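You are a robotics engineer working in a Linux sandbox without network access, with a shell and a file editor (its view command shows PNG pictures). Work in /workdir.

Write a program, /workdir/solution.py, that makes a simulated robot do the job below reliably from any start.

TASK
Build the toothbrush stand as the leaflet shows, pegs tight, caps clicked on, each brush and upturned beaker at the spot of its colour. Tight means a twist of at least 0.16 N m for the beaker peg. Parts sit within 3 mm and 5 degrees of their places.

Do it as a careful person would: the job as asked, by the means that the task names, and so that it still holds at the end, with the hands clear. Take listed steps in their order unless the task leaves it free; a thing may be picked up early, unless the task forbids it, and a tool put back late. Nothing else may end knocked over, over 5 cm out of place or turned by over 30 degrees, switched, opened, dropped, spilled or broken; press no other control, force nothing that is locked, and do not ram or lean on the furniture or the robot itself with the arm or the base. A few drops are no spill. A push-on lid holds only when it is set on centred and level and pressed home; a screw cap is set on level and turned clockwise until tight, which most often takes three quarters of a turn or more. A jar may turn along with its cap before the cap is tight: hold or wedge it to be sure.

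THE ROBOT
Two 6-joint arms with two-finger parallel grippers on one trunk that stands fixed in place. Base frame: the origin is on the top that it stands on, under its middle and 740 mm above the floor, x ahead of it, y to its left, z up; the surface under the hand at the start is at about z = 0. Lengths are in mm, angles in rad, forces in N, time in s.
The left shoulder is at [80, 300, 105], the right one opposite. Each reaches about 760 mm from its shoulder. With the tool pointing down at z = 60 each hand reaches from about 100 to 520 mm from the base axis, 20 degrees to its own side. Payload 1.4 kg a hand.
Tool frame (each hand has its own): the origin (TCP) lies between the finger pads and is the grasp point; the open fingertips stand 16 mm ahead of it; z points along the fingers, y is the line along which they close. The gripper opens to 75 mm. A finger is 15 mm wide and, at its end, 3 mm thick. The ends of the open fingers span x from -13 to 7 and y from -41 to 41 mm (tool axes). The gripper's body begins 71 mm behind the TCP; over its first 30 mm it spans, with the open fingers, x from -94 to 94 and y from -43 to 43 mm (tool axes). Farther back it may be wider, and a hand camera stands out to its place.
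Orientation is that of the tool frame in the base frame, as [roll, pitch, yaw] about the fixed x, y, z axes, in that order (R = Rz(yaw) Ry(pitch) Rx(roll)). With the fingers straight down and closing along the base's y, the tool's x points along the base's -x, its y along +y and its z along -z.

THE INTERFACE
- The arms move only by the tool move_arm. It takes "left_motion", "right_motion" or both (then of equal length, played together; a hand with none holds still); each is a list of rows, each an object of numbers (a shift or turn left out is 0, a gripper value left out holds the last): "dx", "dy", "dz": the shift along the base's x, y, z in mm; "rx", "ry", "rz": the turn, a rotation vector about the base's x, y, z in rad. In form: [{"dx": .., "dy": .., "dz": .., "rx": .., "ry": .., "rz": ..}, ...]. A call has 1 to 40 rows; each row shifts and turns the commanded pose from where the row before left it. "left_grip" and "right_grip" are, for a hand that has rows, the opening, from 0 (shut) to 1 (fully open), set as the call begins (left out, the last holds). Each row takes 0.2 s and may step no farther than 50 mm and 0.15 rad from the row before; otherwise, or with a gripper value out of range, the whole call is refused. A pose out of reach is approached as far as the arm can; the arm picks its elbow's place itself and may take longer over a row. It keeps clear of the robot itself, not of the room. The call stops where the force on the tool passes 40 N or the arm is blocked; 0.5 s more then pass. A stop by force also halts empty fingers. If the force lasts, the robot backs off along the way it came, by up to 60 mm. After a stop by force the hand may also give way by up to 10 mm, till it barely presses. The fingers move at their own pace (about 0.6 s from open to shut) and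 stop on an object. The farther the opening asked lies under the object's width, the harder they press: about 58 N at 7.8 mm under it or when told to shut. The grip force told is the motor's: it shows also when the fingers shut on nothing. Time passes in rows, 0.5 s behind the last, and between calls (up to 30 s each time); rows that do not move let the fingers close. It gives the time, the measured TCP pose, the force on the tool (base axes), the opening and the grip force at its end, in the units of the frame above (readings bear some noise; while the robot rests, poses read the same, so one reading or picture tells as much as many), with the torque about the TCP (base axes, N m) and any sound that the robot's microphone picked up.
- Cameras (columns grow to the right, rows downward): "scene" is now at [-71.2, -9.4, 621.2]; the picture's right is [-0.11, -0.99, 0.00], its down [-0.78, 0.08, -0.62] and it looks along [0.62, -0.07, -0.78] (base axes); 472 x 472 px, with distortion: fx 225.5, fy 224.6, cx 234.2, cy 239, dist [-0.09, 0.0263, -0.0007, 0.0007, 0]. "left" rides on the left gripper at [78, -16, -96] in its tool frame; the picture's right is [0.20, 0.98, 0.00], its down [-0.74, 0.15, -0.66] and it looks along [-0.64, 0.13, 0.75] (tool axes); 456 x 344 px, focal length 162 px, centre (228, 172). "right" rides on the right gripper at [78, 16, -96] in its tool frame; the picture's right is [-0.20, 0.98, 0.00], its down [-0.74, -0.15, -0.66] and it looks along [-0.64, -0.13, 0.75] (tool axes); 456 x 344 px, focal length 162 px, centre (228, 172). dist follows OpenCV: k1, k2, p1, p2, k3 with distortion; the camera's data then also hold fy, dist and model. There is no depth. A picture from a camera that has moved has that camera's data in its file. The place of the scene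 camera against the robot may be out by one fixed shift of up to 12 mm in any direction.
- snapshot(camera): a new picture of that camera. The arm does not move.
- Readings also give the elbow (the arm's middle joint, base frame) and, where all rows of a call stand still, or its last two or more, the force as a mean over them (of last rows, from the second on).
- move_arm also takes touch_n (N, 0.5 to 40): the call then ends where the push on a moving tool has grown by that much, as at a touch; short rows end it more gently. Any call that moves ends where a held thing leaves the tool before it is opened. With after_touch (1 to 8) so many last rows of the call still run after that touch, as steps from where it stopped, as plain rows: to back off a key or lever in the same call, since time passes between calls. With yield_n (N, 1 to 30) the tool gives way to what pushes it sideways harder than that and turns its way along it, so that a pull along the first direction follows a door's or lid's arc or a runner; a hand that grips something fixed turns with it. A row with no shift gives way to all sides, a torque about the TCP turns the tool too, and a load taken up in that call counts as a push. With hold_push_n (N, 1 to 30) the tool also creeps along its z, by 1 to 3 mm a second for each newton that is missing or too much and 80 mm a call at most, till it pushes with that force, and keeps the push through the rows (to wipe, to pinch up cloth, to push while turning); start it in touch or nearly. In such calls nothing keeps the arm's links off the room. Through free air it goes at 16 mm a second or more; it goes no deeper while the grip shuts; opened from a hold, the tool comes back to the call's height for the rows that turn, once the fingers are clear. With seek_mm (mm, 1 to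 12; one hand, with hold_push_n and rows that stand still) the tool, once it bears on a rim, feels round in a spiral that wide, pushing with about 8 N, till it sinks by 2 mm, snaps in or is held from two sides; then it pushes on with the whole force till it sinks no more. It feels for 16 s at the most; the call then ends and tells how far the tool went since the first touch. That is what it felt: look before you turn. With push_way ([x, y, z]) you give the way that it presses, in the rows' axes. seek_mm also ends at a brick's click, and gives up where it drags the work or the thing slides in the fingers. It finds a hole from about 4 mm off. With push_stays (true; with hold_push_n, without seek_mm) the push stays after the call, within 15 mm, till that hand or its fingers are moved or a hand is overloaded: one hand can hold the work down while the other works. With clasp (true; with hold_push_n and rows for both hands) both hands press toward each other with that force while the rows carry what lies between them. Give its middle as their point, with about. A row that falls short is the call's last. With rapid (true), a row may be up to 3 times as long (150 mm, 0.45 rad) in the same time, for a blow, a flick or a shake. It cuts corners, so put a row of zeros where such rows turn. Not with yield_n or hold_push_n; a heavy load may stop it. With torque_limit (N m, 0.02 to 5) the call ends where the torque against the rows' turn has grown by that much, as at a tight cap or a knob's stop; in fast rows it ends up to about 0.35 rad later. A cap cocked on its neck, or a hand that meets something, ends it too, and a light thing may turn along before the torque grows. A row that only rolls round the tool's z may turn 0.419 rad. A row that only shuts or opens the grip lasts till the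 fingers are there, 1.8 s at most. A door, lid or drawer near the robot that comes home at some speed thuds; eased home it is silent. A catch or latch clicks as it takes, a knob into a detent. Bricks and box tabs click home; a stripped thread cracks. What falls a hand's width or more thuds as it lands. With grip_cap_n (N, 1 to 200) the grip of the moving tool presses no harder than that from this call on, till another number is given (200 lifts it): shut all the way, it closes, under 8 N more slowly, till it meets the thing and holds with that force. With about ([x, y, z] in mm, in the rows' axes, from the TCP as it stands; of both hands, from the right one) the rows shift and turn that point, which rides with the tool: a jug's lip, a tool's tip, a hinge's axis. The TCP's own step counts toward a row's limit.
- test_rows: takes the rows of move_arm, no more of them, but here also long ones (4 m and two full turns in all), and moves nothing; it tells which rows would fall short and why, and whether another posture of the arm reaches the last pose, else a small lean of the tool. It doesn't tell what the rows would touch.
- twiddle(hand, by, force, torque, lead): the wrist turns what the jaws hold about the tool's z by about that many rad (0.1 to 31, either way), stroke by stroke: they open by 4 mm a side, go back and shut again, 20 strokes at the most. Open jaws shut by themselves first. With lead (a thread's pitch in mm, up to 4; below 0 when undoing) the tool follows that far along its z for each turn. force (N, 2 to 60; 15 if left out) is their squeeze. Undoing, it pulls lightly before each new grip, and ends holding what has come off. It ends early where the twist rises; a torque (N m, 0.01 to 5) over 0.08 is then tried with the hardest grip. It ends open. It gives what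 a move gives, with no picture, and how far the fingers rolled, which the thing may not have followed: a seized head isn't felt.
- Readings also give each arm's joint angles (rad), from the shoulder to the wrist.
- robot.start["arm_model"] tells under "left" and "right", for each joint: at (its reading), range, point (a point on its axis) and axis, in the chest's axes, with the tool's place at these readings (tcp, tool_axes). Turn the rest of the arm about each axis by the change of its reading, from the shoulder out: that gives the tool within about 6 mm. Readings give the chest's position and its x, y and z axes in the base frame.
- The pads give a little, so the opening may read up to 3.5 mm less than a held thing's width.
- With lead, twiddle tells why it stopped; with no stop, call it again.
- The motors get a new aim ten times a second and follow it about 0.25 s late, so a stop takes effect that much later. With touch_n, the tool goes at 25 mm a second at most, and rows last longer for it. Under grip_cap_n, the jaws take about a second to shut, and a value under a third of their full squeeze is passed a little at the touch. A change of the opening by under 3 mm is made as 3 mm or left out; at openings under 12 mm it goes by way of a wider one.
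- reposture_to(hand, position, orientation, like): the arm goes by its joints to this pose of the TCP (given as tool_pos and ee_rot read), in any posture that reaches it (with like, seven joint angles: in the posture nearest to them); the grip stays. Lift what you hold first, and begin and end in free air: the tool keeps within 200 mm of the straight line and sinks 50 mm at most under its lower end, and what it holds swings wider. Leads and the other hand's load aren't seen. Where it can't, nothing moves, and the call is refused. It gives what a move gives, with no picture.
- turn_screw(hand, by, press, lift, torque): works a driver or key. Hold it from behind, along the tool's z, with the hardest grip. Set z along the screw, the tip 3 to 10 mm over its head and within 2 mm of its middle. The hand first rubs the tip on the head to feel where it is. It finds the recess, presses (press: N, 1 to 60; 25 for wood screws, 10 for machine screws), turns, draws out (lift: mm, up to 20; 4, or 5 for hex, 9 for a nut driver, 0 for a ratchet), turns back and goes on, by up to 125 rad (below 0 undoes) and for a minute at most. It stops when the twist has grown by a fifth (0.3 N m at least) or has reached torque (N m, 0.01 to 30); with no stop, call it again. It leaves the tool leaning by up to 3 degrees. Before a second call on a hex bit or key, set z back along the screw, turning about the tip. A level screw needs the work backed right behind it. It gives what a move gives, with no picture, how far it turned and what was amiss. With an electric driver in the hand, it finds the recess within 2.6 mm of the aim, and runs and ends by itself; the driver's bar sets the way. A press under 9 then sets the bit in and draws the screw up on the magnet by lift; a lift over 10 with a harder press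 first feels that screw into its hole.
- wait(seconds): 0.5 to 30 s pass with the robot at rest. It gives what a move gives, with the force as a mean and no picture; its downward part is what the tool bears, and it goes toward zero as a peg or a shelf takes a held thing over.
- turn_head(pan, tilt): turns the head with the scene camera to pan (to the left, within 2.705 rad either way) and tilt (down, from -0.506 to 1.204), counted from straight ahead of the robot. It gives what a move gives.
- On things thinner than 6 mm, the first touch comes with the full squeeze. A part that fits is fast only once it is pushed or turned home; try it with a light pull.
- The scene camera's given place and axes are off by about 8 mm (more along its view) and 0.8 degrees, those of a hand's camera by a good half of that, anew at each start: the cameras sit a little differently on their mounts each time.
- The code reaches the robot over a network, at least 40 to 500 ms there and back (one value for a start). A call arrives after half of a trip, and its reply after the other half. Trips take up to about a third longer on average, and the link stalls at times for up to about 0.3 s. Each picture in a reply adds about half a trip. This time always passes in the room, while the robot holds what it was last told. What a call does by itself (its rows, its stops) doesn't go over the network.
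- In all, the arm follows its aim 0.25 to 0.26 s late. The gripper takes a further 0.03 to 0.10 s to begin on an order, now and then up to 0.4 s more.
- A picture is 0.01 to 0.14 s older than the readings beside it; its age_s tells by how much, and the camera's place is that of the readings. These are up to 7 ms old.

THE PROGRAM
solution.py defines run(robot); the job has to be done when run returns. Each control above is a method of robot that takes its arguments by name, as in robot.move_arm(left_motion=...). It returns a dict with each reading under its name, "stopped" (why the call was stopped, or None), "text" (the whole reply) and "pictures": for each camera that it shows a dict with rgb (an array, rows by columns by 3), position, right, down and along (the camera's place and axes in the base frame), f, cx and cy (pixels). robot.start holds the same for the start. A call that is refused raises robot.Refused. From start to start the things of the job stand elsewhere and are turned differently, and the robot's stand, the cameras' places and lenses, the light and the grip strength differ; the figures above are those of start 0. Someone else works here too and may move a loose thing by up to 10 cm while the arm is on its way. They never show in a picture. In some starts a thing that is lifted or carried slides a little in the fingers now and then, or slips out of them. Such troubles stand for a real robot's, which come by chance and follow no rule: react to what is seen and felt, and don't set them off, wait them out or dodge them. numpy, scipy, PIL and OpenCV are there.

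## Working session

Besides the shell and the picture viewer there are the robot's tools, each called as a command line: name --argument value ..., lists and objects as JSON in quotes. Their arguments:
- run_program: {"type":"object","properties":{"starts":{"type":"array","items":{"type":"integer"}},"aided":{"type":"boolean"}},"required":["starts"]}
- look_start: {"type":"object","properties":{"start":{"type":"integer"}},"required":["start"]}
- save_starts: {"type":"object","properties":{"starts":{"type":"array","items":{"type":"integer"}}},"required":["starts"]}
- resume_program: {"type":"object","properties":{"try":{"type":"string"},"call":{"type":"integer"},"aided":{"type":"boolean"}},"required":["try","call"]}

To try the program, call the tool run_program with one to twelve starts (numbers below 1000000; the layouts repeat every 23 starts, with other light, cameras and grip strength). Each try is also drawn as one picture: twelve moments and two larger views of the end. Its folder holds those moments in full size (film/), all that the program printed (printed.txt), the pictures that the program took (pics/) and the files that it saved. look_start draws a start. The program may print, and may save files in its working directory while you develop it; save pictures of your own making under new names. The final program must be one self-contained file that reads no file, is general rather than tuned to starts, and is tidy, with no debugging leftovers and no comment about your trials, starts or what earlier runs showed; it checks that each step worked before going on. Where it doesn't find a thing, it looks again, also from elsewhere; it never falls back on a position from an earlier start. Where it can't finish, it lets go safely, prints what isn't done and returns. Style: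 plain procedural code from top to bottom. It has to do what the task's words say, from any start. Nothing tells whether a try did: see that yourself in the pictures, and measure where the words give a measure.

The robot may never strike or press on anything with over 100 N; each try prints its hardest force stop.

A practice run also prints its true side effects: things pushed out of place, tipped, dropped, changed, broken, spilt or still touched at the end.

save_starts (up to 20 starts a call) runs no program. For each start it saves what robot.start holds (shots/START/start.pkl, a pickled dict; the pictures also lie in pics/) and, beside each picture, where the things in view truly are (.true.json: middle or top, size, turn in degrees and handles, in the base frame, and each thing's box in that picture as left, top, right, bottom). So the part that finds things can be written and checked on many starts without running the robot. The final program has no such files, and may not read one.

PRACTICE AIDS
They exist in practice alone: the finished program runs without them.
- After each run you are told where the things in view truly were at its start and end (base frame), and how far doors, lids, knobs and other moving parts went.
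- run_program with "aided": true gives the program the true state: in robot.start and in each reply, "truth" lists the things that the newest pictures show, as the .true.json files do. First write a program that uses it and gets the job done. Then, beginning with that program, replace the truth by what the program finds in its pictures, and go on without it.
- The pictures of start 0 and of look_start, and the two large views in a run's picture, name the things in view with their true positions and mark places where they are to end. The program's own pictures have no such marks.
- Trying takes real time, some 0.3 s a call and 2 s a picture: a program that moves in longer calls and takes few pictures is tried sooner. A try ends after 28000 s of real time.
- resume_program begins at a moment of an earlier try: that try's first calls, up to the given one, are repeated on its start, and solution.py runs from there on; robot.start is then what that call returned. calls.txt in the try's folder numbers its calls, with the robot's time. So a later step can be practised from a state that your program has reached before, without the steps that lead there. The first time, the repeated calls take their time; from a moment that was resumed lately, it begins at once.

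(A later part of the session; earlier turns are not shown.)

```bash
cd /workdir; cat src/k_steps.py
```

```text
# ---------------------------------------------------------------- taking and setting down

def look(arm, *first):
    """Looks with the hand, and before that with the other one if it keeps watch. Tells what the better picture shows."""
    helper = other_arm(arm)
    watched = study(snap(helper.side), first) if helper.watching else [None] * len(first)
    return [other or own for other, own in zip(watched, study(snap(arm.side), first))]


def set_gap(arm, gap, **options):
    send(arm, [arm.aim], gap, **options)


def relax(arm):
    """Aims the joints at where they are, so that the hand presses on nothing."""
    send(arm, [arm.joints + arm.lag.mean(0)])


def approach(move):
    """Brings the open fingers round a thing, looking at it twice on the way."""
    thing, arm = move.thing, move.arm
    planned = thing.pose @ move.grasp
    take_command(arm)
    go(arm, reach(arm, planned @ shift(z=-move.back)), move.opening)
    for back in (move.back, 12):
        if back < move.back:
            slide(arm, thing.pose @ move.grasp @ shift(z=-back))
        loosen(thing, 0.15 * play_of(thing))
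        if look(arm, thing)[0] is False and back == move.back:
            lose(thing, middle_of(thing))
            raise Setback("the %s is not where it was" % thing.name)
        miss = untwist(inv(planned) @ thing.pose @ move.grasp)
        if norm(miss[:3]) > 8 or norm(miss[3:]) > 0.15:
            back_off(arm, move.back - back)
            raise Setback("the %s lies elsewhere than thought" % thing.name)
    goal, lead = thing.pose @ move.grasp, np.zeros(3)
    for attempt in range(4):
        if attempt:
            slide(arm, shift(*lead) @ goal @ shift(z=-12))
        slide(arm, shift(*lead) @ goal, 4)
        miss = untwist(inv(tool_now(arm)) @ goal)
        print("    reach", miss[:3].round(1))  # dev
        if norm(miss[:3] / [2.5, 3.5, 3]) < 1:
            break
        lead += 0.4 * goal[:3, :3] @ np.clip(miss[:3], -6, 6)
    return miss


def pick(move):
    thing, arm = move.thing, move.arm
    thing.missed.append(move.key)
    reached = norm(approach(move)[:3]) < 6
    if reached:
        set_gap(arm, 0, grip_cap_n=thing.kind.squeeze)
    print("    gap", arm.gap, arm.reply[arm.side + "_grasp_force"])  # dev
    if not reached or not -4.5 < arm.gap - move.width < 3:
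        set_gap(arm, move.opening)
        back_off(arm, move.back)
        raise Setback("the fingers did not close on the %s" % thing.name)
    move.origin = Bag(goal=thing.pose, joint=thing.joint, support=thing.support)
    if thing.support:
        move.origin.goal = inv(thing.support.pose) @ thing.pose
    thing.haunts = [(end.support, end.goal, end.joint) for end in (move.origin, move) if end.support]
    pose = twist(untwist(inv(tool_now(arm)) @ thing.pose @ move.grasp) * [1, 0, 1, 0, 1, 0]) @ inv(move.grasp)
    spin = np.sqrt(world.covariance[thing.slot, thing.slot][5, 5]) * (thing.name in FIXTURES)
    believe(thing, pose, with_spin(adjoint(inv(pose)) * [0.8, 0.4, 0.8, 0.008, 0.008, 0.008], spin))
    arm.held, arm.move, thing.holder, thing.handled = thing, move, arm, True
    if not thing.engaged:
        slide(arm, shift(z=thing.joint.lift) @ tool_now(arm))
        check_held(arm)


def check_held(arm, slack=0.02):
    thing = arm.held
    loosen(thing, slack * play_of(thing))
    look(arm, thing)
    print("    held", untwist(thing.pose @ arm.move.grasp).round(3), arm.gap)  # dev


def hand_over(arm):
    """Counts the held thing as resting where it is now; if that is at its goal, then upright and at the goal's height."""
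    move, thing, joint = arm.move, arm.held, arm.move.joint
    pose, goal = tool_now(arm) @ thing.pose, goal_of(move)
    if np.abs(misses(arm)).max() < 5:
        pose = pose_of(goal[:3, :3], np.r_[middle_of(thing, pose)[:2] - middle_of(thing, goal)[:2], 0] + goal[:3, 3])
        root = doubt_of(pose, 1 + joint.play[0], 0.3 if joint.deep else 0.7, 0.008 + joint.play[1], 0.02 + joint.play[2], thing.points.mean(0))
    else:
        root = doubt_of(pose, 4, 4, 0.05, 0.05)
    arm.held = thing.holder = None
    believe(thing, pose, root, move.support)
    thing.joint, thing.stops = joint, move.stops


def let_go(arm):
    relax(arm)
    if arm.held:
        hand_over(arm)
    set_gap(arm, arm.move.opening)
    back_off(arm, arm.move.back)


# ---------------------------------------------------------------- fitting things into their places

def goal_of(move):
    return move.support.pose @ move.goal if move.support else move.goal


def tool_for(arm, height):
    """The tool's pose that has the held thing at a height over its goal."""
    return shift(z=height) @ goal_of(arm.move) @ inv(arm.held.pose)


def misses(arm):
    """Where the held thing's ends are, counted from where the goal has them."""
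    ends = arm.move.joint.ends
    return carry(tool_now(arm) @ arm.held.pose, ends) - carry(goal_of(arm.move), ends)


def height(arm):
    return misses(arm)[:, 2].max()


def bring(arm, lift):
    """Carries the held thing to a height over its goal, which may have been moved meanwhile."""
    for _ in range(4):
        go(arm, reach(arm, tool_for(arm, lift)))
        check_held(arm)
        if norm((true_frames(arm, reach(arm, tool_for(arm, lift)))[6] - tool_now(arm))[:3, 3]) < 12:
            return
    raise Setback("could not bring the %s over its place" % arm.held.name)


def keep_watch(arm):
    """Posts the other hand where its camera sees from the side how the held thing goes in, if there is such a place."""
    helper, goal, lift = other_arm(arm), goal_of(arm.move), arm.move.joint.lift
    tools = np.array([tool_for(arm, height) for height in (lift, lift / 2, 0)] + [tool_for(arm, 0) @ shift(z=-arm.move.back)])
    stations = joints_for(arm, tools, 0.3)
    points = carry(goal, [(0, 0, z) for z in np.linspace(0, lift + 50, 9)])
    options = np.concatenate([lookouts(helper, points[2:-2], distance) for distance in (230, 290)])
    for station in stations[~np.isnan(stations[:, 0])]:
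        options = options[clearance(helper, options, FULL_GAP, beside=station) > 20] if len(options) else options

    def worth(joints):
        ray = points[4] - (true_frames(helper, joints)[6] @ helper.mount.pose)[:3, 3]
        seen = in_view(helper, joints, points, stations[0]).mean() + in_view(helper, joints, points[:5], stations[2]).mean()
        return seen * (0.5 + abs(unit(ray) @ tools[0, :3, Y])) / (300 + norm(ray))

    for joints in sorted(options[:150], key=worth, reverse=True)[:4]:
        try:
            drive(helper, joints)
        except NoWay:
            continue
        helper.watching = True
        print("    watch %d options, worth %.2f" % (len(options), 500 * worth(joints)), (true_frames(helper, joints)[6] @ helper.mount.pose)[:3, 3].round())  # dev
        return


def draw_out(arm, rim):
    if misses(arm)[:, 2].min() < rim - 2:
        press(arm, shift(z=rim + 4) @ goal_of(arm.move), [0, 0, 0], 4)
    slide(arm, tool_for(arm, rim + 7), 4, free=False)


def tip_in(arm, rim):
    """The dish dips a corner into the recess, slides to the end wall, lowers its long edge and slides to the side wall."""
    goal, (length, width, _) = goal_of(arm.move), arm.held.points.max(0)
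    for end, side in RANDOM.permutation([(-1, -1), (-1, 1), (1, -1), (1, 1)]):
        corner = shift(length * end, width * side)
        poses = [goal @ shift(-back * end, -aside * side, rim - 3) @ corner @ turn(Y, end * pitch) @ turn(X, -side * 0.12) @ inv(corner)
                 for back, aside, pitch in ((6, 4, 0.05), (0, 4, 0.05), (0, 4, 0), (0, 0, 0))]
        if not np.isnan(joints_for(arm, np.array(poses) @ inv(arm.held.pose), lean=0)).any():
            break
    slide(arm, shift(z=8) @ poses[0] @ inv(arm.held.pose))
    slide(arm, poses[0] @ inv(arm.held.pose), 2, free=False)
    state(arm, "entry %d %d" % (end, side))  # dev
    for pose, force in zip(poses[1:] + [goal], [(1.2, 0, -1.5), (0.9, 0, -2), (0, 1.6, -2), (0, 0.6, -3)]):
        press(arm, pose, goal[:3, :3] @ (np.array(force) * [end, side, 1]))
        state(arm, "tip")  # dev


def pass_rim(arm, rim):
    """Tries an opening, along a widening spiral, until the held thing goes in.

    Where it lands on something firm, the landing shows how far the arm strays. The pins sway and show nothing.
    """
    move, joint, lead, phase = arm.move, arm.move.joint, np.zeros(3), RANDOM.uniform(0, 2 * PI)
    long, firm = len(joint.ends) > 1, joint is not JOINTS["bridge"] and joint is not JOINTS["cap"]
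    depth = 6 if joint.deep else 3.5
    for attempt in range(8 if joint is JOINTS["dish"] else 16):
        if attempt:
            draw_out(arm, rim)
        else:
            slide(arm, tool_for(arm, rim + 6))
        if long or attempt % 2 == 0:
            check_held(arm)
        stray = carry(turn(Z, phase + 2.4 * attempt), [joint.spiral * np.sqrt(attempt), 0, 0])
        if joint is JOINTS["dish"]:
            tip_in(arm, rim)
        else:
            swoop(arm, shift(*lead + stray) @ tool_for(arm, rim), goal_of(move)[:3, 3] + [0, 0, rim], depth + 2 * joint.deep)
        if long and height(arm) < rim - 0.5:
            check_held(arm, 0.25)
        state(arm, "peck")  # dev
        lead -= 0.6 * firm * np.clip(misses(arm).mean(0) - stray, -3, 3) * [1, 1, 0]
        if rim - depth - 0.5 < height(arm) < (rim - 1.5 if joint is JOINTS["bridge"] else np.inf):
            press(arm, shift(*stray) @ shift(z=rim - depth - 2.5) @ goal_of(move), [0, 0, -1])
            if long and height(arm) < rim - 2:
                check_held(arm, 0.1)
            state(arm, "rub")  # dev
        if height(arm) < rim - depth:
            return
    draw_out(arm, rim)
    raise Setback("the %s does not go in" % arm.held.name)


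def set_down(arm):
    slide(arm, tool_for(arm, 8))
    slide(arm, tool_for(arm, -1.5), 2.5, free=False)
    state(arm, "down")  # dev


def centre(arm):
    """Lands a loosely fitting thing, and lands it anew until it is in the middle of its play."""
    def miss():
        return (carry(tool_now(arm) @ arm.held.pose, pivot) - carry(goal_of(arm.move), pivot * [0, 0, 1])) * [1, 1, 0]

    pivot = np.array(arm.move.joint.pivot, float)
    lead = -goal_of(arm.move)[:3, :2] @ pivot[:2]
    slide(arm, tool_for(arm, 7))
    check_held(arm)
    if norm(miss()) > 8:
        raise Setback("the %s is not in its place" % arm.held.name)
    for _ in range(8):
        swoop(arm, shift(*lead) @ tool_for(arm, 0), carry(goal_of(arm.move), pivot), 2)
        lead -= 0.25 * np.clip(miss(), -3, 3)
        state(arm, "centre %s" % miss().round(1))  # dev
        check_held(arm)
        lead -= 0.2 * np.clip(miss(), -3, 3)
        state(arm, "      seen %s" % miss().round(1))  # dev
        if norm(miss()) < 1 and height(arm) < 3 or norm(miss()) > 8:
            break


def push_home(arm):
    for force in (2, 4, 7):
        press(arm, goal_of(arm.move), [0, 0, -force])
        state(arm, "home")  # dev
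        if height(arm) < 1.5:
            break


def click_on(arm):
    for force in (7, 14, 19, 24, 29, 35, 42):
        if not arm.clicked:
            press(arm, goal_of(arm.move), [0, 0, -force], 4)
            state(arm, "click")  # dev
    press(arm, goal_of(arm.move), [0, 0, -2], 3)
    print("clicked", arm.clicked, height(arm).round(1))  # dev
    if not (arm.clicked or arm.held.engaged):
        raise Setback("the cap does not click on")


def round_peg(arm, angles):
    """The postures that have the hand on the peg, turned clockwise by some angles."""
    return joints_for(arm, goal_of(arm.move) @ turn(Z, -angles) @ shift(z=1) @ arm.move.grasp, 0.02, 0.05)


def turn_peg(arm, angles, force):
    """Turns the peg while pressing on it, which keeps the foot from turning along. Gives the twist."""
    rub(arm, round_peg(arm, angles), goal_of(arm.move)[:3, 3], force)
    print("    turn %.2f twist %.2f gap %.1f" % (angles[-1], arm.reply[arm.side + "_wrist_torque"][Z], arm.gap), ((tool_now(arm) @ inv(arm.move.grasp) @ shift(z=88))[:3, 3] - carry(goal_of(arm.move), [0, 0, 88])).round(1), np.round(arm.reply[arm.side + "_force"]), "t=%.0f" % world.robot.time)  # dev
    return arm.reply[arm.side + "_wrist_torque"][Z]


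def stroke_of(arm):
    """The angles through which the hand has room to turn round the peg."""
    angles = np.arange(-30, 31) * 0.135
    path = round_peg(arm, angles)
    free = ~np.isnan(path[:, 0])
    free[free] = clearance(arm, path[free], arm.move.opening, ignoring=arm.move.thing) > 0
    runs = label(free)[0]
    angles = angles[free & (runs == runs[np.argmin(np.abs(angles) + 10 * ~free)])]
    if len(angles) < 7:
        raise Setback("no room to turn the peg")
    return angles


def grip_peg(arm, squeeze):
    set_gap(arm, 0, grip_cap_n=squeeze)
    if arm.gap < arm.move.width - 6:
        raise Setback("the fingers did not close on the peg")


def tighten(arm, start):
    """Turns on in small steps with the hardest grip. True once the peg bears well over the twist that is asked."""
    grip_peg(arm, 200)
    return any(turn_peg(arm, np.array([angle]), 13) > 3.5 * TIGHT for angle in start + 0.045 * np.arange(1, 14))


def screw_on(arm):
    """Runs the peg down stroke by stroke, in a grip that slips when it seats, and then tightens it."""
    move, angles = arm.move, stroke_of(arm)
    stroke, turned, snug, twists = angles[angles > 0], 0, False, []
    while turned < 2 * THREAD:
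        if snug or turned > 1.1 * THREAD:
            if tighten(arm, angles[0]):
                return
            stroke, turned = stroke[5:], turned + 0.6
        grip_peg(arm, 15)
        for part in np.array_split(stroke, 1 + len(stroke) // 16) if len(stroke) else []:
            twists.append(turn_peg(arm, part, 5))
            turned += 0.135 * len(part)
            snug = twists[-1] > min(np.median(twists) + 0.09, 2 * TIGHT) or arm.gap < move.width - 4
            if snug:
                break
        send(arm, [arm.joints + arm.lag.mean(0)] * 2, move.opening)
        path = round_peg(arm, angles)
        glide(arm, path[:1 + travel(path, arm.joints).argmin()][::-1])
        if turned < 8:
            look(arm)
            glide(arm, round_peg(arm, angles[:1]))
        stroke = angles[1:]
    raise Setback("the peg does not get tight")


def deliver(arm):
    thing, joint = arm.held, arm.move.joint
    arm.clicked = False
    if not thing.engaged:
        bring(arm, joint.lift)
    if joint.deep:
        keep_watch(arm)
    for rim in [] if thing.engaged else joint.rims:
        pass_rim(arm, rim)
    if joint is JOINTS["cap"]:
        click_on(arm)
    elif joint is JOINTS["peg"]:
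        if thing.engaged:
            arm.move.goal = arm.move.origin.goal
        press(arm, goal_of(arm.move), [0, 0, -3])
        hand_over(arm)
        thing.engaged = True
        try:
            screw_on(arm)
        except Setback:
            let_go(arm)
            raise
    elif joint.play[0] < 0.8:
        push_home(arm)
    elif arm.move.place is None:
        set_down(arm)
    else:
        centre(arm)
    let_go(arm)


# ---------------------------------------------------------------- the job

def sits(thing, sideways, yaw=PI):
    """Whether a thing, as last seen, sits upright at its place on the foot, to within some mm and rad.

    A brush that stands straight is kept near enough by its holes.
    """
    rest = named("foot")[0].pose @ thing.place
    miss, lean = middle_of(thing) - middle_of(thing, rest), norm(thing.pose[:3, Z] - rest[:3, Z])
    turned = abs(untwist(inv(rest) @ thing.pose)[5]) if thing.kind.symmetry == 1 else 0
    if yaw < PI: print("placed", thing.name, thing.paint, miss.round(1), "%.3f yaw %.2f" % (lean, untwist(inv(rest) @ thing.pose)[5]), thing.sighting and "q %.2f" % thing.sighting.quality, "t=%.0f" % world.robot.time)  # dev
    if thing.name == "brush" and lean < 0.02:
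        sideways = max(sideways, 3)
    return norm(miss[:2]) < sideways and abs(miss[Z]) < 4.5 and lean < 0.085 and turned < yaw


def check_placed(thing):
    """Opens a place again if a second look bears out that the thing sits badly. A loose part may need only setting right."""
    limits = (2.1, 0.11) if thing.joint.deep and thing.tries < 4 else (4.5, 1.0)
    if sits(thing, *limits):
        return
    loosen(thing, 0.3 * play_of(thing))
    seen = look_closely(thing)
    if seen and sits(thing, *limits):
        return
    thing.engaged = seen and thing.joint.deep and sits(thing, 6)
    if thing.engaged and not plan(thing, thing.place, 0):
        return print("The %s %s sits off centre, out of the hands' reach." % (thing.paint, thing.name))
    thing.place = None
    raise Setback("the %s does not sit right" % thing.name)


def finish(move):
    """Takes the held thing to its goal and looks whether it sits there, unless its click or its twist has shown that."""
    thing, arm, joint = move.thing, move.arm, move.joint
    deliver(arm)
    if joint is JOINTS["cap"] or joint is JOINTS["peg"]:
        thing.place, thing.engaged = move.place, True
    elif not (look(arm, thing)[0] or look_closely(thing)):
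        lose(thing, middle_of(thing))
        raise Setback("the %s is not where it was set down" % thing.name)
    elif move.place is not None:
        thing.place, thing.engaged, thing.tries = move.place, True, thing.tries + 1
        check_placed(thing)
    if move.place is not None and joint.play[0] < 0.8:
        believe(thing, goal_of(move), doubt_of(goal_of(move), joint.play[0], 0.2, *joint.play[1:]), move.support)
    if move.place is not None or move.goal is not move.origin.goal:
        thing.missed = []
    park(other_arm(arm))


def carry_on(arm):
    """After a setback with a thing in the hand: tries once more, then puts it back, and at last just lets go."""
    move = arm.move
    move.retries += 1
    if move.retries > 3 or arm.held.engaged:
        return let_go(arm)
    if move.retries > 1:
        move.thing.failed += [move.end_key] * (move.place is not None)
        move.goal, move.joint, move.support = move.origin.goal, move.origin.joint, move.origin.support
        move.place, move.stops = None, []
    finish(move)


def open_tasks():
    """The things that could go to the open places of the first step that has any."""
    for step in world.steps:
        tasks = [(thing, place) for name, paint, place in step if not any(thing.place is place for thing in named(name))
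                 for thing in named(name) if thing.place is None and paint in (None, thing.paint)]
        if tasks:
            return tasks
    return []


def inspect():
    """Looks the stand over from both sides. The places of loose parts that have shifted are open again."""
    parts = named("beaker") + named("brush")
    for thing in parts:
        loosen(thing, doubt_of(thing.pose, 1, 0, 0.015, 0.05, thing.points.mean(0)))
    for arm in world.arms:
        calibrate(arm, 1)
    for thing in parts:
        check_placed(thing)


def advance():
    """Makes the next move of the job. False when none is left."""
    study(snap("scene"))
    for arm in world.arms:
        if arm.held:
            carry_on(arm)
            return True
    explore()
    if not open_tasks():
        inspect()
    if not open_tasks():
        return False
    move = choose(open_tasks())
    print("move", move.thing.name, move.thing.paint, move.arm.side, "tilt %.0f cost %.1f" % (np.degrees(move.tilt), move.cost), goal_of(move)[:3, 3].round(), "t=%.0f" % world.robot.time)  # dev
    pick(move)
    finish(move)
    foot = named("foot")[0]
    loosen(foot, doubt_of(foot.pose, 0.2, 0, 0, 0.001))
    return True


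def build():
    setbacks = 0
    while setbacks < PATIENCE:
        checkpoint()  # dev
        try:
            if not advance():
                return
        except (Setback, world.robot.Refused) as setback:
            print("Setback:", setback)
            setbacks += 1
    raise Setback("too many setbacks")


def withdraw():
    """Sets down what is still held and takes both hands away from the stand."""
    for arm in 3 * world.arms:
        try:
            if arm.held:
                arm.move.retries = max(arm.move.retries, 1)
                carry_on(arm)
            park(arm)
        except (Setback, world.robot.Refused) as setback:
            print("Setback:", setback)


def places():
    """The steps of the leaflet: each a list of a kind of thing, its paint if that matters, and its place on the foot."""
    brushes, beakers = linear_sum_assignment(-world.spots[:4, :4])[1], linear_sum_assignment(-world.spots[4:, 4:])[1] + 4
    return [[("dish", None, shift(z=14.5))], [("post", None, shift(x, 0, 7.5)) for x in (-SOCKET_X, SOCKET_X)],
            [("bridge", None, shift(z=100.8))], [("cap", None, shift(x, 0, 112.8)) for x in (-SOCKET_X, SOCKET_X)],
            [("peg", None, shift(x, 0, FOOT_TOP)) for x in (-STUD_X, STUD_X)],
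            [("beaker", paint, shift(SPOTS[k, 0], 0, 32.6)) for paint, k in zip(SPOT_PAINTS[4:], beakers)],
            [("brush", paint, shift(SPOTS[k, 0], 0, BRUSH_Z)) for paint, k in zip(SPOT_PAINTS, brushes)]]
```

```bash
cd /workdir; cat src/i_survey.py src/y_setup.py src/z_run.py; cat dev/tail.py dev/t42.py
```

```text
# ---------------------------------------------------------------- looking round

def middle_of(thing, pose=None):
    return carry(thing.pose if pose is None else pose, thing.points.mean(0))


def find(thing, view, near=None, least=0):
    """Looks for a thing in a picture: in the holes that it may be in, else on the table."""
    for support, pose, joint in thing.haunts if view.arm else []:
        if support.pose is not None and try_guesses(thing, view, [support.pose @ pose], least, support):
            thing.joint = joint
            return True
    if thing.name in FIXTURES and not thing.handled:
        name, holes, depth = FIXTURES[thing.name]
        fixture, foot = named(name)[0], named("foot")[0]
        if fixture.pose is None or not view.arm or norm(fixture.pose[:3, 3] - eye_of(view)[0][:3, 3]) > 420:
            return False
        taken = [other.pose[:2, 3] for other in named(thing.name) if other.pose is not None]
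        poses = [pose_of(foot.pose[:3, :3], carry(fixture.pose, [x, 0, depth])) for x in holes]
        poses = [pose for pose in poses if all(norm(pose[:2, 3] - at) > 15 for at in taken)]
        return try_guesses(thing, view, poses, least, fixture)
    poses = guesses(thing, view, unexplained(view, stage(view)), thing.kind.rests[:None if thing.handled else 1])
    poses = [pose for pose in poses if (near is None or norm(middle_of(thing, pose) - near) < 140)
             and (view.arm or all(norm(middle_of(thing, pose) - mirage) > 50 for mirage in world.mirages))]
    return try_guesses(thing, view, [pose for pose in poses if thing.name != "leaflet" or pose[:2, Y] @ pose[:2, 3] > 0], least)


def lose(thing, near):
    """Takes a thing off the map, with all that it carries; the search for it begins near a point."""
    for rider in riders(thing):
        lose(rider, near)
    if thing.support:
        thing.haunts = [(thing.support, inv(thing.support.pose) @ thing.pose, thing.joint)]
    thing.pose, thing.place, thing.joint, thing.stops = None, None, JOINTS["table"], []
    thing.handled, thing.engaged = True, False
    world.unseen, world.interest = table_points(), near


def find_again(thing, view, least):
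    """A thing that shows badly may have been moved; it stays where it is on the map unless it shows better close by."""
    group = [(part, part.pose) for part in [thing] + riders(thing)]
    for part, _ in group:
        part.pose = None
    before = group[0][1]
    found = find(thing, view, carry(before, thing.points.mean(0)), least)
    for part, pose in group[found:]:
        part.pose = pose
        if found:
            pose = thing.pose @ inv(before) @ pose
            believe(part, pose, doubt_of(pose, 0.8, 0.3, 0.01, 0.03), thing)
    if found: print("moved", thing.name, carry(before, thing.points.mean(0)).round(), middle_of(thing).round())  # dev
    return found


def read_spots(view):
    """Adds up how much each spot on the foot looks like each paint."""
    seen = carry(expected(named("foot")[0], view)[0], SPOTS)
    pixels, scenery = pixels_of(view, seen), stage(view)
    free = (first_hits(scenery.things, seen)[0] > 0.99) & ~behind_arms(scenery, seen) \
        & (pixels > 3).all(1) & (pixels < np.array(view.rgb.shape[1::-1]) - 4).all(1)
    world.spots = world.spots + np.array([lookup(likeness(view, paint), pixels[None])[0] * free for paint in SPOT_PAINTS])


def study(view, first=()):
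    """Learns what a picture has to tell: tracks the known things and looks for the missing ones."""
    eye, seen = eye_of(view)[0][:3, 3], {}
    ahead = [thing.support for thing in first if thing.support and thing.support.pose is not None] + list(first)
    known = [thing for thing in world.things if thing.pose is not None and not thing.holder and not any(thing is t for t in ahead)]
    for thing in ahead + sorted(known, key=lambda thing: (thing.name != "foot", norm(middle_of(thing) - eye))):
        if thing.name == "foot" or any(thing is t for t in first):
            seen[id(thing)] = track(thing, view, 0.8)
        elif not view.arm or norm(middle_of(thing) - eye) < 520:
            seen[id(thing)] = track(thing, view)
    if seen.get(id(named("foot")[0])):
        read_spots(view)
    missing = [thing for thing in world.things if thing.pose is None]
    for thing in missing:
        seen[id(thing)] = find(thing, view)
    if missing:
        pixels = pixels_of(view, carry(inv(eye_of(view)[0]), world.unseen))
        bare = cv2.erode(np.pad(likeness(view, "table")[2:-2, 2:-2], 2), np.ones((5, 5)))
        world.unseen = world.unseen[(lookup(bare, pixels[None])[0] < 0.4) | (norm(world.unseen - eye, axis=1) > 1000)] \
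            if len(world.unseen) else world.unseen
    print("  look", view.arm.side if view.arm else "scene", " ".join("%s%s%s" % (t.name[:4], "" if seen[id(t)] else "!", "%d/%d" % (t.sighting.quality * 10, t.sighting.surprise) if t.sighting else "") for t in world.things if seen.get(id(t)) is not None and t.pose is not None))  # dev
    return [seen[id(thing)] for thing in first]


def snap(camera):
    return view_of(camera, world.robot.snapshot(camera=camera)["pictures"][camera])


def lookouts(arm, targets, distance):
    """Clear postures from which the hand's camera sees one of the targets, ahead of the fingers."""
    count = 500
    targets = np.array(targets)[RANDOM.integers(len(targets), size=count)]
    outward = np.arctan2(*(targets - arm.shoulder[:3, 3]).T[1::-1]) + RANDOM.normal(0, 0.6, count)
    tools = shift(*targets.T) @ turn(Z, outward) @ turn(Y, PI - RANDOM.uniform(-0.1, 1.0, count)) \
        @ turn(Z, RANDOM.uniform(-1.4, 1.4, count)) @ shift(0, 0, 96 - distance * RANDOM.uniform(0.85, 1.25, count))
    joints = joints_for(arm, tools, 0, 0)
    joints = joints[~np.isnan(joints[:, 0])]
    return joints[clearance(arm, joints, FULL_GAP) > 30] if len(joints) else joints


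def in_view(arm, joints, points, beside=None):
    """Which points lie in the free part of the hand camera's picture, unless something or the other arm hides them."""
    to_eye, other = inv(true_frames(arm, joints)[6] @ arm.mount.pose), other_arm(arm)
    centres, radii = robot_balls(other, other.rest if beside is None else beside, hand_balls(other, other.gap))
    x, y, z = carry(to_eye, points).T
    inside = (np.abs(x) < 1.25 * z) & (y > -z) & (y < -0.2 * z) & (z < 480)
    things = [(thing, to_eye @ thing.pose) for thing in world.things + world.fixed if thing.pose is not None and not thing.holder]
    inside[inside] = first_hits(things, np.c_[x, y, z][inside])[0] > 1 - 25 / z[inside]
    return inside & ~behind_arms(Bag(centres=carry(to_eye, centres), radii=radii), np.c_[x, y, z])


def look_from(options):
    """Takes a picture from the first of some arms' postures that can be reached, and tells which that was."""
    for arm, joints in options[:6]:
        try:
            go(arm, joints)
        except NoWay:
            continue
        study(snap(arm.side))
        return arm
    return None


def look_closely(thing):
    """Looks at a thing from up to two other postures. True once it is seen."""
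    outline = carry(thing.pose, thing.points)
    for _ in range(2):
        options = [(arm, joints) for arm in world.arms for joints in lookouts(arm, [middle_of(thing)], 250)[:40]]
        options.sort(key=lambda option: travel(option[1], option[0].joints) / 2000 - in_view(*option, outline).mean())
        thing.sighting = None
        if look_from(options) and convincing(thing.sighting):
            return True
    return False


def calibrate(arm, count):
    """Views the foot from postures as unlike as can be, which shows the arm's errors."""
    foot, done, scale = named("foot")[0], [], np.array([2, 2, 2, 2, 2, 1])
    top = carry(foot.pose, foot.points[foot.points[:, 2] > 10])
    for _ in range(count):
        options = lookouts(arm, carry(foot.pose, [(x, 0, FOOT_TOP) for x in (-90, 0, 90)]), 290)
        novelty = np.minimum(cdist(options * scale, done).min(1), 1.6) if done else 0
        options = options[np.argsort(travel(options, arm.joints) / 600 - novelty)][:30]
        if look_from([(arm, joints) for joints in options if in_view(arm, joints, top).mean() > 0.55]):
            done.append(arm.joints * scale)


def table_points():
    grid = np.stack(np.meshgrid(np.arange(-300, 800, 30), np.arange(-800, 801, 30), 0), -1).reshape(-1, 3).astype(float)
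    return np.array([point for point in grid if over_table(point)])


def likely_places(thing):
    """Points worth a look, with their worth: over the fixture that a thing starts in, else table not yet seen bare."""
    if thing.name in FIXTURES and not thing.handled:
        name, holes, depth = FIXTURES[thing.name]
        fixture, heights = named(name)[0], depth + np.array([0.4, 1]) * thing.points[:, 2].max()
        if fixture.pose is not None:
            return carry(fixture.pose, [(x, 0, z) for x in holes for z in heights]), np.ones(2 * len(holes))
    world.unseen = world.unseen[np.min([distances(world.unseen + [0, 0, 5], other) for other in obstacles()], 0) > 15]
    if len(world.unseen) < 5:
        world.unseen = table_points()
    return world.unseen, np.exp(-(norm(world.unseen - world.interest, axis=1) / 400) ** 2)


def search(thing):
    """Takes one look for a missing thing with a hand's camera, and one with the scene camera."""
    points, worth = likely_places(thing)
    options = [(arm, joints) for arm in world.arms
               for joints in lookouts(arm, RANDOM.choice(points, 50, p=worth / worth.sum()), 300)[:40]]
    options.sort(key=lambda option: -worth @ in_view(*option, points)
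                 / (1500 + travel(option[1], option[0].joints) + RANDOM.uniform(0, 600)))
    arm = look_from(options)
    if arm:
        world.unseen = world.unseen[~in_view(arm, arm.joints, world.unseen)]
    study(snap("scene"))


def explore():
    """Looks round until every thing is found. What a hand's camera does not bear out was a mirage.

    If the search drags on, the fixtures and the mirages are called into doubt.
    """
    for count in range(1, 41):
        missing = [thing for thing in world.things if thing.pose is None]
        unsure = [thing for thing in world.things
                  if thing.pose is not None and not thing.confirmed and thing.name not in ("foot", "leaflet")]
        if not missing + unsure:
            return
        print("  explore", [t.name for t in unsure], [t.name for t in missing])  # dev
        if not unsure:
            search(missing[RANDOM.integers(len(missing))])
        elif not look_closely(unsure[0]):
            print("mirage", unsure[0].name, middle_of(unsure[0]).round())  # dev
            world.mirages.append(middle_of(unsure[0]))
            lose(unsure[0], world.mirages[-1])
        if count % 12 == 0:
            world.mirages = []
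            for name, _, _ in FIXTURES.values():
                named(name)[0].confirmed = False
    raise Setback("could not find: " + ", ".join(thing.name for thing in missing + unsure))


def rise(arm):
    """Lifts the hand straight up from where it starts, leaning it outward as far as the wrist needs."""
    tool = tool_now(arm)
    path = joints_for(arm, shift(z=np.linspace(15, max(235 - tool[2, 3], 15), 8)) @ tool, lean=0.9)
    if not np.isnan(path[0, 0]):
        glide(arm, path[~np.isnan(path[:, 0])], FULL_GAP)
    arm.rest = arm.joints


def choose_rest(arm):
    """A folded posture, swung out of the other arm's way if there is room."""
    swings = np.arange(-1.0, 1.3, 0.1)
    options = np.array([[-arm.sign * swing, -0.45, 1.5, 1.25, 0, 0] for swing in swings])
    arm.rest = options[np.argmax(clearance(arm, options, FULL_GAP) - 8 * np.abs(swings - 0.5))]


def survey():
    pictures, foot = world.robot.start["pictures"], named("foot")[0]
    for arm in world.arms:
        view = view_of(arm.side, pictures[arm.side])
        track(view.hands[arm.side], view)
    view = view_of("scene", pictures["scene"])
    map_table(view)
    world.unseen = table_points()
    study(view)
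    for arm in world.arms:
        rise(arm)
    view = snap("scene")
    map_table(view)
    study(view)
    if foot.pose is None:
        raise Setback("could not find the foot")
    back = carry(inv(foot.pose), np.c_[world.table, 0 * world.table[:, 0]])[:, 1].max()
    print("back", back)  # dev
    world.fixed.append(Bag(name="wall", paint=None, holder=None, pose=foot.pose,
                           solids=[box(0, back + 50, 0, 900, 2000, 100), box(0, back - 80, 0, 220, 2000, 160)]))
    world.interest = foot.pose[:3, 3]
    for arm in world.arms:
        choose_rest(arm)
        go(arm, arm.rest)
        arm.parked = True
    study(snap("scene"))
    for arm in world.arms:
        calibrate(arm, 4)
        study(snap("scene"))
    anchor = foot.pose

    def measure():
        slopes = np.zeros((6, len(world.covariance)))
        slopes[:, foot.slot] = np.diag(10 / MODEL_ERROR)
        return untwist(inv(anchor) @ foot.pose) * 10 / MODEL_ERROR, slopes
    absorb(measure)


def set_up(robot):
    start = robot.start
    world.robot = robot
    square = np.array([(-18, -17, 90), (18, -17, 90), (18, 17, 90), (-18, 17, 90)])
    mast = [cone(0, 0, 0, 45, 108, 104), box(0, 0, 45, 100, 76, 66), loft(square, square + [-210, 0, 610])]
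    world.fixed.append(Bag(name="mast", paint="dark", solids=mast, pose=shift(), holder=None))
    for side, sign in (("left", -1), ("right", 1)):
        tool, shoulder = pose_in(start, side), shift(60, -300 * sign, 105)
        mount, joints = inv(tool) @ given_pose(start["pictures"][side]), solve(shoulder, tool)
        offsets, sags = [0.01, 0.015, 0.025, 0.045, 0.02, 0.045], [0, 0.001, 0.002, 0.005, 0.01, 0]
        pedestal = Bag(name="pedestal", paint="dark", pose=shift(*shoulder[:2, 3]), holder=None,
                       solids=[box(0, 0, 0, 8, 84, 206), cone(0, 0, 8, 145, 96, 110)])
        world.fixed.append(pedestal)
        world.arms.append(Bag(
            side=side, sign=sign, shoulder=shoulder, pedestal=pedestal, given_mount=mount, command=tool,
            joints=joints, aim=joints, rest=joints, parked=True, watching=False, lag=np.outer([-1, 1], FRICTION),
            gap=start[side + "_finger_gap"], held=None, reply=start, clicked=False,
            errors=np.r_[np.zeros(6), 0, 0.001, 0.003, 0.005, 0.02, 0, np.zeros(6)],
            slot=add_unknowns(np.r_[offsets, sags, WANDER]),
            base=add_frame(shoulder @ turn(Y, -0.013), [9, 4, 4, 0.008, 0.01, 0.005]),
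            mount=add_frame(mount, [4.5, 4.5, 5, 0.008, 0.008, 0.008])))
    world.scene = add_frame(np.eye(4), [10, 10, 12, 0.02, 0.02, 0.02])
    for name, paint in INVENTORY:
        kind = KINDS[name]
        world.things.append(add_frame(None, [0] * 6, name=name, paint=paint, kind=kind, solids=kind.solids,
                                      points=kind.points, coarse=kind.coarse, vague=kind.vague,
                                      loose=bool(kind.holds) or name == "foot", holder=None, handled=False, engaged=False,
                                      place=None, support=None, sighting=None, confirmed=False, tries=0,
                                      missed=[], failed=[], stops=[], haunts=[],
                                      joint=JOINTS[FIXTURES[name][0] if name in FIXTURES else "table"]))


def run(robot):
    set_up(robot)
    try:
        survey()
        world.steps = places()
        build()
    except (Setback, robot.Refused) as setback:
        print("Giving up:", setback)
    withdraw()
    undone = [thing.paint + " " + thing.name for thing in world.things if thing.kind.holds and thing.place is None]
    print("Not done: " + ", ".join(undone) if undone else "The stand is built.")


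# ---- development harness
import pickle, time, traceback, os
np.set_printoptions(precision=3, suppress=True, linewidth=200)


class Counted:
    def __init__(self, robot, calls):
        self.robot, self.calls, self.start, self.Refused, self.time, self.truth, self.picture = robot, calls, robot.start, robot.Refused, 0, {}, None

    def __getattr__(self, name):
        def call(**kw):
            reply = getattr(self.robot, name)(**kw)
            self.calls += 1
            self.time = reply.get("time_s", self.time)
            if name != "snapshot" and (reply.get("stopped") or extra(reply)):
                print("      #%d %s" % (self.calls, name), reply.get("stopped"), extra(reply))
            if name == "snapshot":
                self.picture = (kw["camera"], reply["pictures"][kw["camera"]])
            if reply.get("truth"):
                self.truth = reply["truth"]
            return reply
        return call


def extra(reply):
    return [l for l in reply["text"].split("\n") if l and not l.startswith(("left_", "right_", "left joints", "right joints", "time_s", "chest", "head pan", "truth", "stops so"))]


def checkpoint():
    robot, world.robot = world.robot, None
    saved = [(t, t.kind, t.solids, t.points, t.sighting) for t in world.things]
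    for t in world.things:
        t.kind = t.solids = t.points = t.sighting = None
    pickle.dump((world.__dict__, RANDOM.bit_generator.state), open("cp_%04d.pkl" % robot.calls, "wb"))
    for t, *rest in saved:
        t.kind, t.solids, t.points, t.sighting = rest
    world.robot = robot
    print("== checkpoint", robot.calls, "t=%.0f" % robot.time, "cpu=%.0f" % time.process_time())


_study = study


def study(view, first=()):
    robot, world.robot = world.robot, None
    if robot.picture and KEEP and (robot.picture[0] != "scene" or robot.calls < 40):
        saved = [(t, t.kind, t.solids, t.points, t.sighting) for t in world.things]
        for t in world.things:
            t.kind = t.solids = t.points = t.sighting = None
        rgb = np.array(robot.picture[1]["rgb"], np.uint8)
        if robot.picture[0] != "scene":
            rgb[270:] = 30
        picture = dict(robot.picture[1], rgb=cv2.imencode(".png", rgb)[1])
        replies = [arm.reply for arm in world.arms]
        for arm in world.arms:
            arm.reply = {k: v for k, v in arm.reply.items() if k != "pictures"}
        pickle.dump((dict(world.__dict__, covariance=world.covariance.astype(np.float32)), (robot.picture[0], picture), list(first)), open("st_%04d.pkl" % robot.calls, "wb"))
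        for arm, reply in zip(world.arms, replies):
            arm.reply = reply
        for t, *rest in saved:
            t.kind, t.solids, t.points, t.sighting = rest
    world.robot = robot
    print("#%d" % robot.calls, end="")
    return _study(view, first)


def restore(state):
    world.__dict__.update(state)
    for thing in world.things:
        thing.kind = KINDS[thing.name]
        thing.solids, thing.points = thing.kind.solids, thing.kind.points


def report():
    for thing in world.things:
        if thing.pose is not None and not thing.holder:
            print("  at", thing.name, thing.paint, carry(thing.pose, (thing.points.max(0) + thing.points.min(0)) / 2).round(1), np.degrees(np.arctan2(thing.pose[1, 0], thing.pose[0, 0])).round(1))


_run = run


def run(robot):
    try:
        if RESUME:
            saved = pickle.load(open(RESUME, "rb"))
            restore(saved[0])
            if len(saved) == 2:
                RANDOM.bit_generator.state = saved[1]
            world.robot = Counted(robot, int(RESUME[-8:-4]))
            resume()
        else:
            _run(Counted(robot, 0))
    except SystemExit:
        print("ABORT")
    except BaseException:
        print(traceback.format_exc()[-900:])
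    print("END t=%.0f cpu=%.0f" % (world.robot.time, time.process_time()))
    if REPORT:
        report()


def resume():
    build()
    withdraw()


_advance = advance
MADE = [0, 0]


def advance():
    if MADE[0] >= LIMIT or MADE[1] >= SETBACKS:
        raise SystemExit
    MADE[0] += 1
    MADE[1] += 1
    result = _advance()
    MADE[1] -= 1
    return result


LOG = open("log.txt", "w", buffering=1)
GLIDES = open("glides.txt", "w", buffering=1)
_print = print


def print(*a, file=None, **k):
    if file:
        return _print(*a, file=file, **k)
    _print(*a, file=LOG, **k)
    if not str(a[0]).startswith((" ", "#", "==")):
        _print(*a, **k)


def state(arm, tag):
    goal = goal_of(arm.move)
    print("    %s" % tag, (untwist(inv(goal) @ tool_now(arm) @ arm.held.pose) * [1, 1, 1, 1e3, 1e3, 1e3]).round(1), np.round(arm.reply[arm.side + "_force"]), "t=%.0f" % world.robot.time)

from st import *
# wide-prior fits of things in saved pictures, relative to the foot fitted in the same picture
def alone(v,t,k=1):
    pose,_=S.expected(t,v);root=np.diag([4,4,4,.05,.05,.05])*k
    s=S.fit(v,S.stage(v),t,pose,root)
    if s is None: return None
    C=np.linalg.inv(s.weight.T@s.weight)
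    return s,pose,np.sqrt(np.diag(C))
run=sys.argv[1]
for n in sys.argv[2:]:
    v,first=restore('/workdir/runs/%s/st_%04d.pkl'%(run,int(n)))
    foot=S.named('foot')[0];f,fp,sd=alone(v,foot)
    print(n,'foot vs expected',(S.untwist(S.inv(fp)@f.best)*[1,1,1,1e3,1e3,1e3]).round(1),'sd',(sd*[1,1,1,1e3,1e3,1e3]).round(1),'q%.2f'%f.quality)
    _,sl=S.expected(foot,v);print('    prior sd',(np.sqrt(np.diag(sl@S.world.covariance@sl.T))*[1,1,1,1e3,1e3,1e3]).round(1))
    for t in S.world.things:
        if t.name in('bridge','dish','post') and t.place is not None:
            r=alone(v,t)
            if r: print('   ',t.name,'vs foot',(S.untwist(S.inv(f.best@t.place)@r[0].best@S.inv(S.pose_of(np.round((S.inv(t.place)@S.inv(foot.pose)@t.pose)[:3,:3]),np.zeros(3))))*[1,1,1,1e3,1e3,1e3]).round(1),'vs expected',(S.untwist(S.inv(r[1])@r[0].best)*[1,1,1,1e3,1e3,1e3]).round(1),'q%.2f'%r[0].quality)
```

```bash
cd /workdir/dev; cat st.py; export OMP_NUM_THREADS=1; ls ../runs/034_start110/st_01[789]* | tr '\n' ' '; python t42.py 034_start110 181 185 190 2>&1 | head -30
```

```text
"""st.py run n1 n2 ...: replays saved studies and draws the overlay after each"""
from h import *
S=load()
def restore(f):
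    import __main__
    st,(cam,pic),first=pickle.load(open(f,'rb'))
    S.world.__dict__.update(st);S.world.covariance=S.world.covariance.astype(float)
    if np.ndim(pic['rgb'])<3: pic['rgb']=cv2.imdecode(pic['rgb'],1)
    for t in S.world.things:
        t.kind=S.KINDS[t.name];t.solids,t.points=t.kind.solids,t.kind.points
    for t in S.world.fixed:
        for x in t.solids: x.faint=False
    cov=S.world.covariance.copy();err=[a.errors.copy() for a in S.world.arms]
    v=S.view_of(cam,pic);S.world.covariance=cov
    for a,e in zip(S.world.arms,err): a.errors=e
    return v,first
if __name__=='__main__':
    A=dict(a.split('=') for a in sys.argv[2:] if '=' in a);ims=[]
    sc=int(A.get('sc',2));x0,y0,x1,y1=map(int,A.get('crop','60,0,400,240').split(','))
    for n in [a for a in sys.argv[2:] if '=' not in a]:
        v,first=restore('/workdir/runs/%s/st_%04d.pkl'%(sys.argv[1],int(n)))
        if 'pre' not in A: S.study(v,first)
        im=overlay(S,v,sc) if 'raw' not in A else cv2.resize(v.rgb.astype(np.uint8),None,fx=sc,fy=sc,interpolation=cv2.INTER_CUBIC)
        im=im[y0*sc:y1*sc,x0*sc:x1*sc].copy();cv2.putText(im,n,(4,14),0,.5,(255,255,255));ims.append(im)
    c=int(A.get('cols',2));ims+=[ims[0]*0]*(-len(ims)%c)
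    cv2.imwrite('/workdir/v/st.png',np.vstack([np.hstack(ims[i:i+c]) for i in range(0,len(ims),c)])[...,::-1])
../runs/034_start110/st_0173.pkl ../runs/034_start110/st_0175.pkl ../runs/034_start110/st_0179.pkl ../runs/034_start110/st_0181.pkl ../runs/034_start110/st_0183.pkl ../runs/034_start110/st_0190.pkl ../runs/034_start110/st_0197.pkl 181 foot vs expected [ 1.7  1.8  0.6 73.5 -5.7 -0.7] sd [0.2 0.2 0.3 4.7 2.2 1.6] q0.91
    prior sd [0.9 1.1 0.7 3.3 3.5 3.3]
    bridge vs foot [  0.7   5.3  -2.3 -32.9   1.1  -1.9] vs expected [ -1.6  -0.1  -1.5 -40.3   4.2  -2.6] q0.94
    post vs foot [ -1.6  -1.3  -0.4 -70.4  -7.    1.2] vs expected [-0.1 -0.2  0.6 11.1  3.7  0.3] q1.00
    dish vs foot [ -1.4   3.    1.8 -62.7  35.6 -73.8] vs expected [ -0.3  -4.    1.9  -6.2 -33.  -72. ] q0.61
Traceback (most recent call last):
  File "/workdir/dev/t42.py", line 11, in <module>
    v,first=restore('/workdir/runs/%s/st_%04d.pkl'%(run,int(n)))
            ~~~~~~~^^^^^^^^^^^^^^^^^^^^^^^^^^^^^^^^^^^^^^^^^^^^^
  File "/workdir/dev/st.py", line 6, in restore
    st,(cam,pic),first=pickle.load(open(f,'rb'))
                                   ~~~~^^^^^^^^
FileNotFoundError: [Errno 2] No such file or directory: '/workdir/runs/034_start110/st_0185.pkl'
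```

```bash
cd /workdir; cat src/h_move.py
```

```text
# ---------------------------------------------------------------- moving

class Setback(Exception):
    """A step did not go as it should."""


class NoWay(Setback):
    """A posture cannot be reached; nothing has moved."""


def pose_in(reply, side):
    return pose_of(Rotation.from_euler("xyz", reply[side + "_ee_rot"]).as_matrix(), np.array(reply[side + "_tool_pos"]))


def note_joints(arm, reading):
    """The motors' readings run ahead of the links by the backlash, on the side that they pull to."""
    joints = reading - BACKLASH * np.clip(2 * (arm.aim - reading) / FRICTION, -1, 1)
    let_wander(arm, norm(joints - arm.joints))
    arm.joints = joints


def fell_short(reply):
    return bool(reply["stopped"]) or "out of reach" in reply["text"]


def note(arm, reply):
    arm.reply, arm.gap = reply, reply[arm.side + "_finger_gap"]
    tool = pose_in(reply, arm.side)
    if fell_short(reply):
        arm.command = tool
    arm.aim = solve(arm.shoulder, arm.command)
    note_joints(arm, solve(arm.shoulder, tool))
    arm.clicked |= "snap" in reply["text"] or "click" in reply["text"]
    for cap in named("cap") if "pop" in reply["text"] else []:
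        cap.place = None


def check_grip(arm):
    """Notices when a held thing has left the fingers."""
    thing = arm.held
    if thing and arm.reply["stopped"]:
        note(arm, world.robot.wait(seconds=1))
    if thing and arm.gap < arm.move.width - 6:
        arm.held = thing.holder = None
        lose(thing, tool_now(arm)[:3, 3])
        raise Setback("the %s slipped out of the fingers" % thing.name)


def take_command(arm):
    """Commands the arm outright to stay where it is, so that the pose that the rows start from is known again."""
    command = chain(arm.shoulder, np.clip(arm.joints + arm.lag.mean(0), LOWEST, HIGHEST))[6]
    try:
        reply = world.robot.reposture_to(hand=arm.side, position=command[:3, 3].tolist(), like=arm.reply[arm.side + "_joint angles"],
                                         orientation=Rotation.from_matrix(command[:3, :3]).as_euler("xyz").tolist())
        arm.command = command
    except world.robot.Refused:
        print("    reposture refused")  # dev
        reply = world.robot.wait(seconds=0.5)
    note(arm, reply)


def send(arm, aims, gap=None, **options):
    """Commands joint angles, one row each unless it is too long. True if the call ran to its end."""
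    rows, last = [], arm.command
    for pose in chain(arm.shoulder, np.clip(aims, LOWEST - 0.058, HIGHEST + 0.058))[6]:
        way, turning = pose[:3, 3] - last[:3, 3], untwist(pose @ inv(last))[3:]
        count = 1 + int(max(norm(way) / 49, norm(turning) / 0.148))
        step = np.r_[(way / count).round(1), (turning / count).round(4)]
        for _ in range(count):
            last = pose_of(twist(step)[:3, :3] @ last[:3, :3], last[:3, 3] + step[:3])
            rows.append((dict(zip(("dx", "dy", "dz", "rx", "ry", "rz"), step.tolist())), last))
    if gap is not None:
        options[arm.side + "_grip"] = float(np.clip(gap / FULL_GAP, 0, 1))
    for first in range(0, len(rows), 40):
        options[arm.side + "_motion"] = [row for row, _ in rows[first:first + 40]]
        arm.command = rows[first:first + 40][-1][1]
        reply = world.robot.move_arm(**options)
        note(arm, reply)
        if "out of reach" in reply["text"]:
            take_command(arm)
        check_grip(arm)
        if fell_short(reply):
            return False
    return True


def glide(arm, path, gap=None, free=True, **options):
    """Follows joint angles, each joint aimed ahead by what friction holds it back. In free air that lag is learnt."""
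    start, aims, aim, anchor = arm.joints, [], arm.aim, arm.joints
    ways = np.zeros(6)
    for joints in path:
        moving = np.abs(joints - anchor) * LEVERS > np.where(np.sign(joints - anchor) == ways, 0, 0.6)
        ways = np.where(moving, np.sign(joints - anchor), ways)
        anchor = np.where(moving, joints, anchor)
        aim = np.where(moving, joints + np.where(ways > 0, arm.lag[1], arm.lag[0]), aim)
        aims.append(aim)
    done = send(arm, aims + aims[-1:] * 2, gap, **options)
    if done and free:
        for side, way in enumerate((-1, 1)):
            slid = (ways == way) & (way * (arm.joints - start) > 0.004)
            lag = way * np.clip(way * (arm.aim - arm.joints), 0, 3 * FRICTION)
            arm.lag[side] += 0.4 * slid * (lag - arm.lag[side])
    print("      glide", ((arm.joints - path[-1]) * 1e3).round(1), ((arm.aim - arm.joints) * 1e3).round(1), ways, ((path[-1] - start) * 1e3).round(), weights(arm.joints).round(1), file=GLIDES)  # dev
    return done


def drive(arm, goal, gap=None):
    """Takes the arm round all known things to a posture."""
    way = route(arm, goal, arm.gap if gap is None else gap)
    if way is None:
        raise NoWay("no clear way for the %s arm" % arm.side)
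    arm.parked = False
    legs = [a + (b - a) * np.sin(np.linspace(0, PI / 2, 4 + int(travel(a, b) / 45))[1:, None]) ** 2 for a, b in zip(way, way[1:])]
    if not glide(arm, np.concatenate(legs), gap):
        raise Setback("the %s arm was stopped on its way" % arm.side)


def park(arm):
    if not arm.parked:
        drive(arm, arm.rest)
        arm.parked, arm.watching = True, False


def go(arm, goal, gap=None):
    """Drives to a posture once the other arm has made way."""
    if arm.watching:
        park(arm)
    park(other_arm(arm))
    drive(arm, goal, gap)


def reach(arm, tool):
    joints = joints_for(arm, tool)
    if np.isnan(joints).any():
        raise NoWay("out of the %s arm's reach" % arm.side)
    return joints


def between(start, goal, shares):
    """Poses on the straight way from one pose to another."""
    steps = np.array(shares)[:, None] * np.r_[goal[:3, 3] - start[:3, 3], untwist(goal @ inv(start))[3:]]
    return pose_of(twist(steps)[:, :3, :3] @ start[:3, :3], start[:3, 3] + steps[:, :3])


def slide(arm, goal, pace=6.0, gap=None, **options):
    """Moves the tool in a straight line, by about pace mm a row."""
    way = untwist(inv(tool_now(arm)) @ goal)
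    count = 1 + int(max(norm(way[:3]), 150 * norm(way[3:])) / pace)
    return glide(arm, reach(arm, between(tool_now(arm), goal, np.arange(1, count + 1) / count)), gap, **options)


def back_off(arm, distance):
    """Draws the tool back along itself, as far as the arm reaches."""
    path = joints_for(arm, tool_now(arm) @ shift(z=-np.linspace(0, distance, 2 + int(distance / 6))[1:]), 0.058, 0.4)
    if not np.isnan(path).all():
        glide(arm, path[~np.isnan(path[:, 0])])


def levers(arm, joints, point):
    """How a point that rides on the tool moves with each joint."""
    frames = true_frames(arm, joints)
    return np.array([np.cross(frames[k][:3, AXES[k]], point - frames[k][:3, 3]) for k in range(6)])


def swoop(arm, tool, point, beyond):
    """Comes down through a pose of the tool from just above it, with care for one point.

    Creeping joints stick and jump, so four of them get there first, all from one side, and only two do the descent.
    """
    joints, up = reach(arm, tool), np.zeros(6)
    up[2:4] = np.linalg.lstsq(levers(arm, joints, point)[2:4].T, [0, 0, 1], rcond=0.12)[0]
    aside = -0.01 * (up == 0)
    path = [joints + share * aside + height * up for share, height in ((1, 7), (1, 7), (0.5, 6))]
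    glide(arm, path + [joints + height * up for height in np.linspace(5, -beyond, int(3 + beyond / 2))], free=False)


def rub(arm, path, point, force):
    """Follows joint angles while bearing down with a force at a point."""
    glide(arm, [joints + levers(arm, joints, point) @ [0, 0, -force] / STIFFNESS for joints in path], free=False)


def press(arm, pose, force, rows=6):
    """Aims so that the held thing, once at a pose, bears there with a force. A tremor keeps the joints from sticking."""
    joints = reach(arm, pose @ inv(arm.held.pose))
    aim = joints + arm.lag.mean(0) + levers(arm, joints, pose[:3, 3]) @ force / STIFFNESS
    size = (arm.lag[1] - arm.lag[0]) / 2 + [1, 0.5, 0.5, 2, 2, 1] / LEVERS
    waves = np.sin(RANDOM.uniform(0, 2 * PI, 6) + np.arange(rows)[:, None] * RANDOM.uniform(1.3, 2.2, 6))
    send(arm, np.r_[aim + size * waves, [aim]])
```

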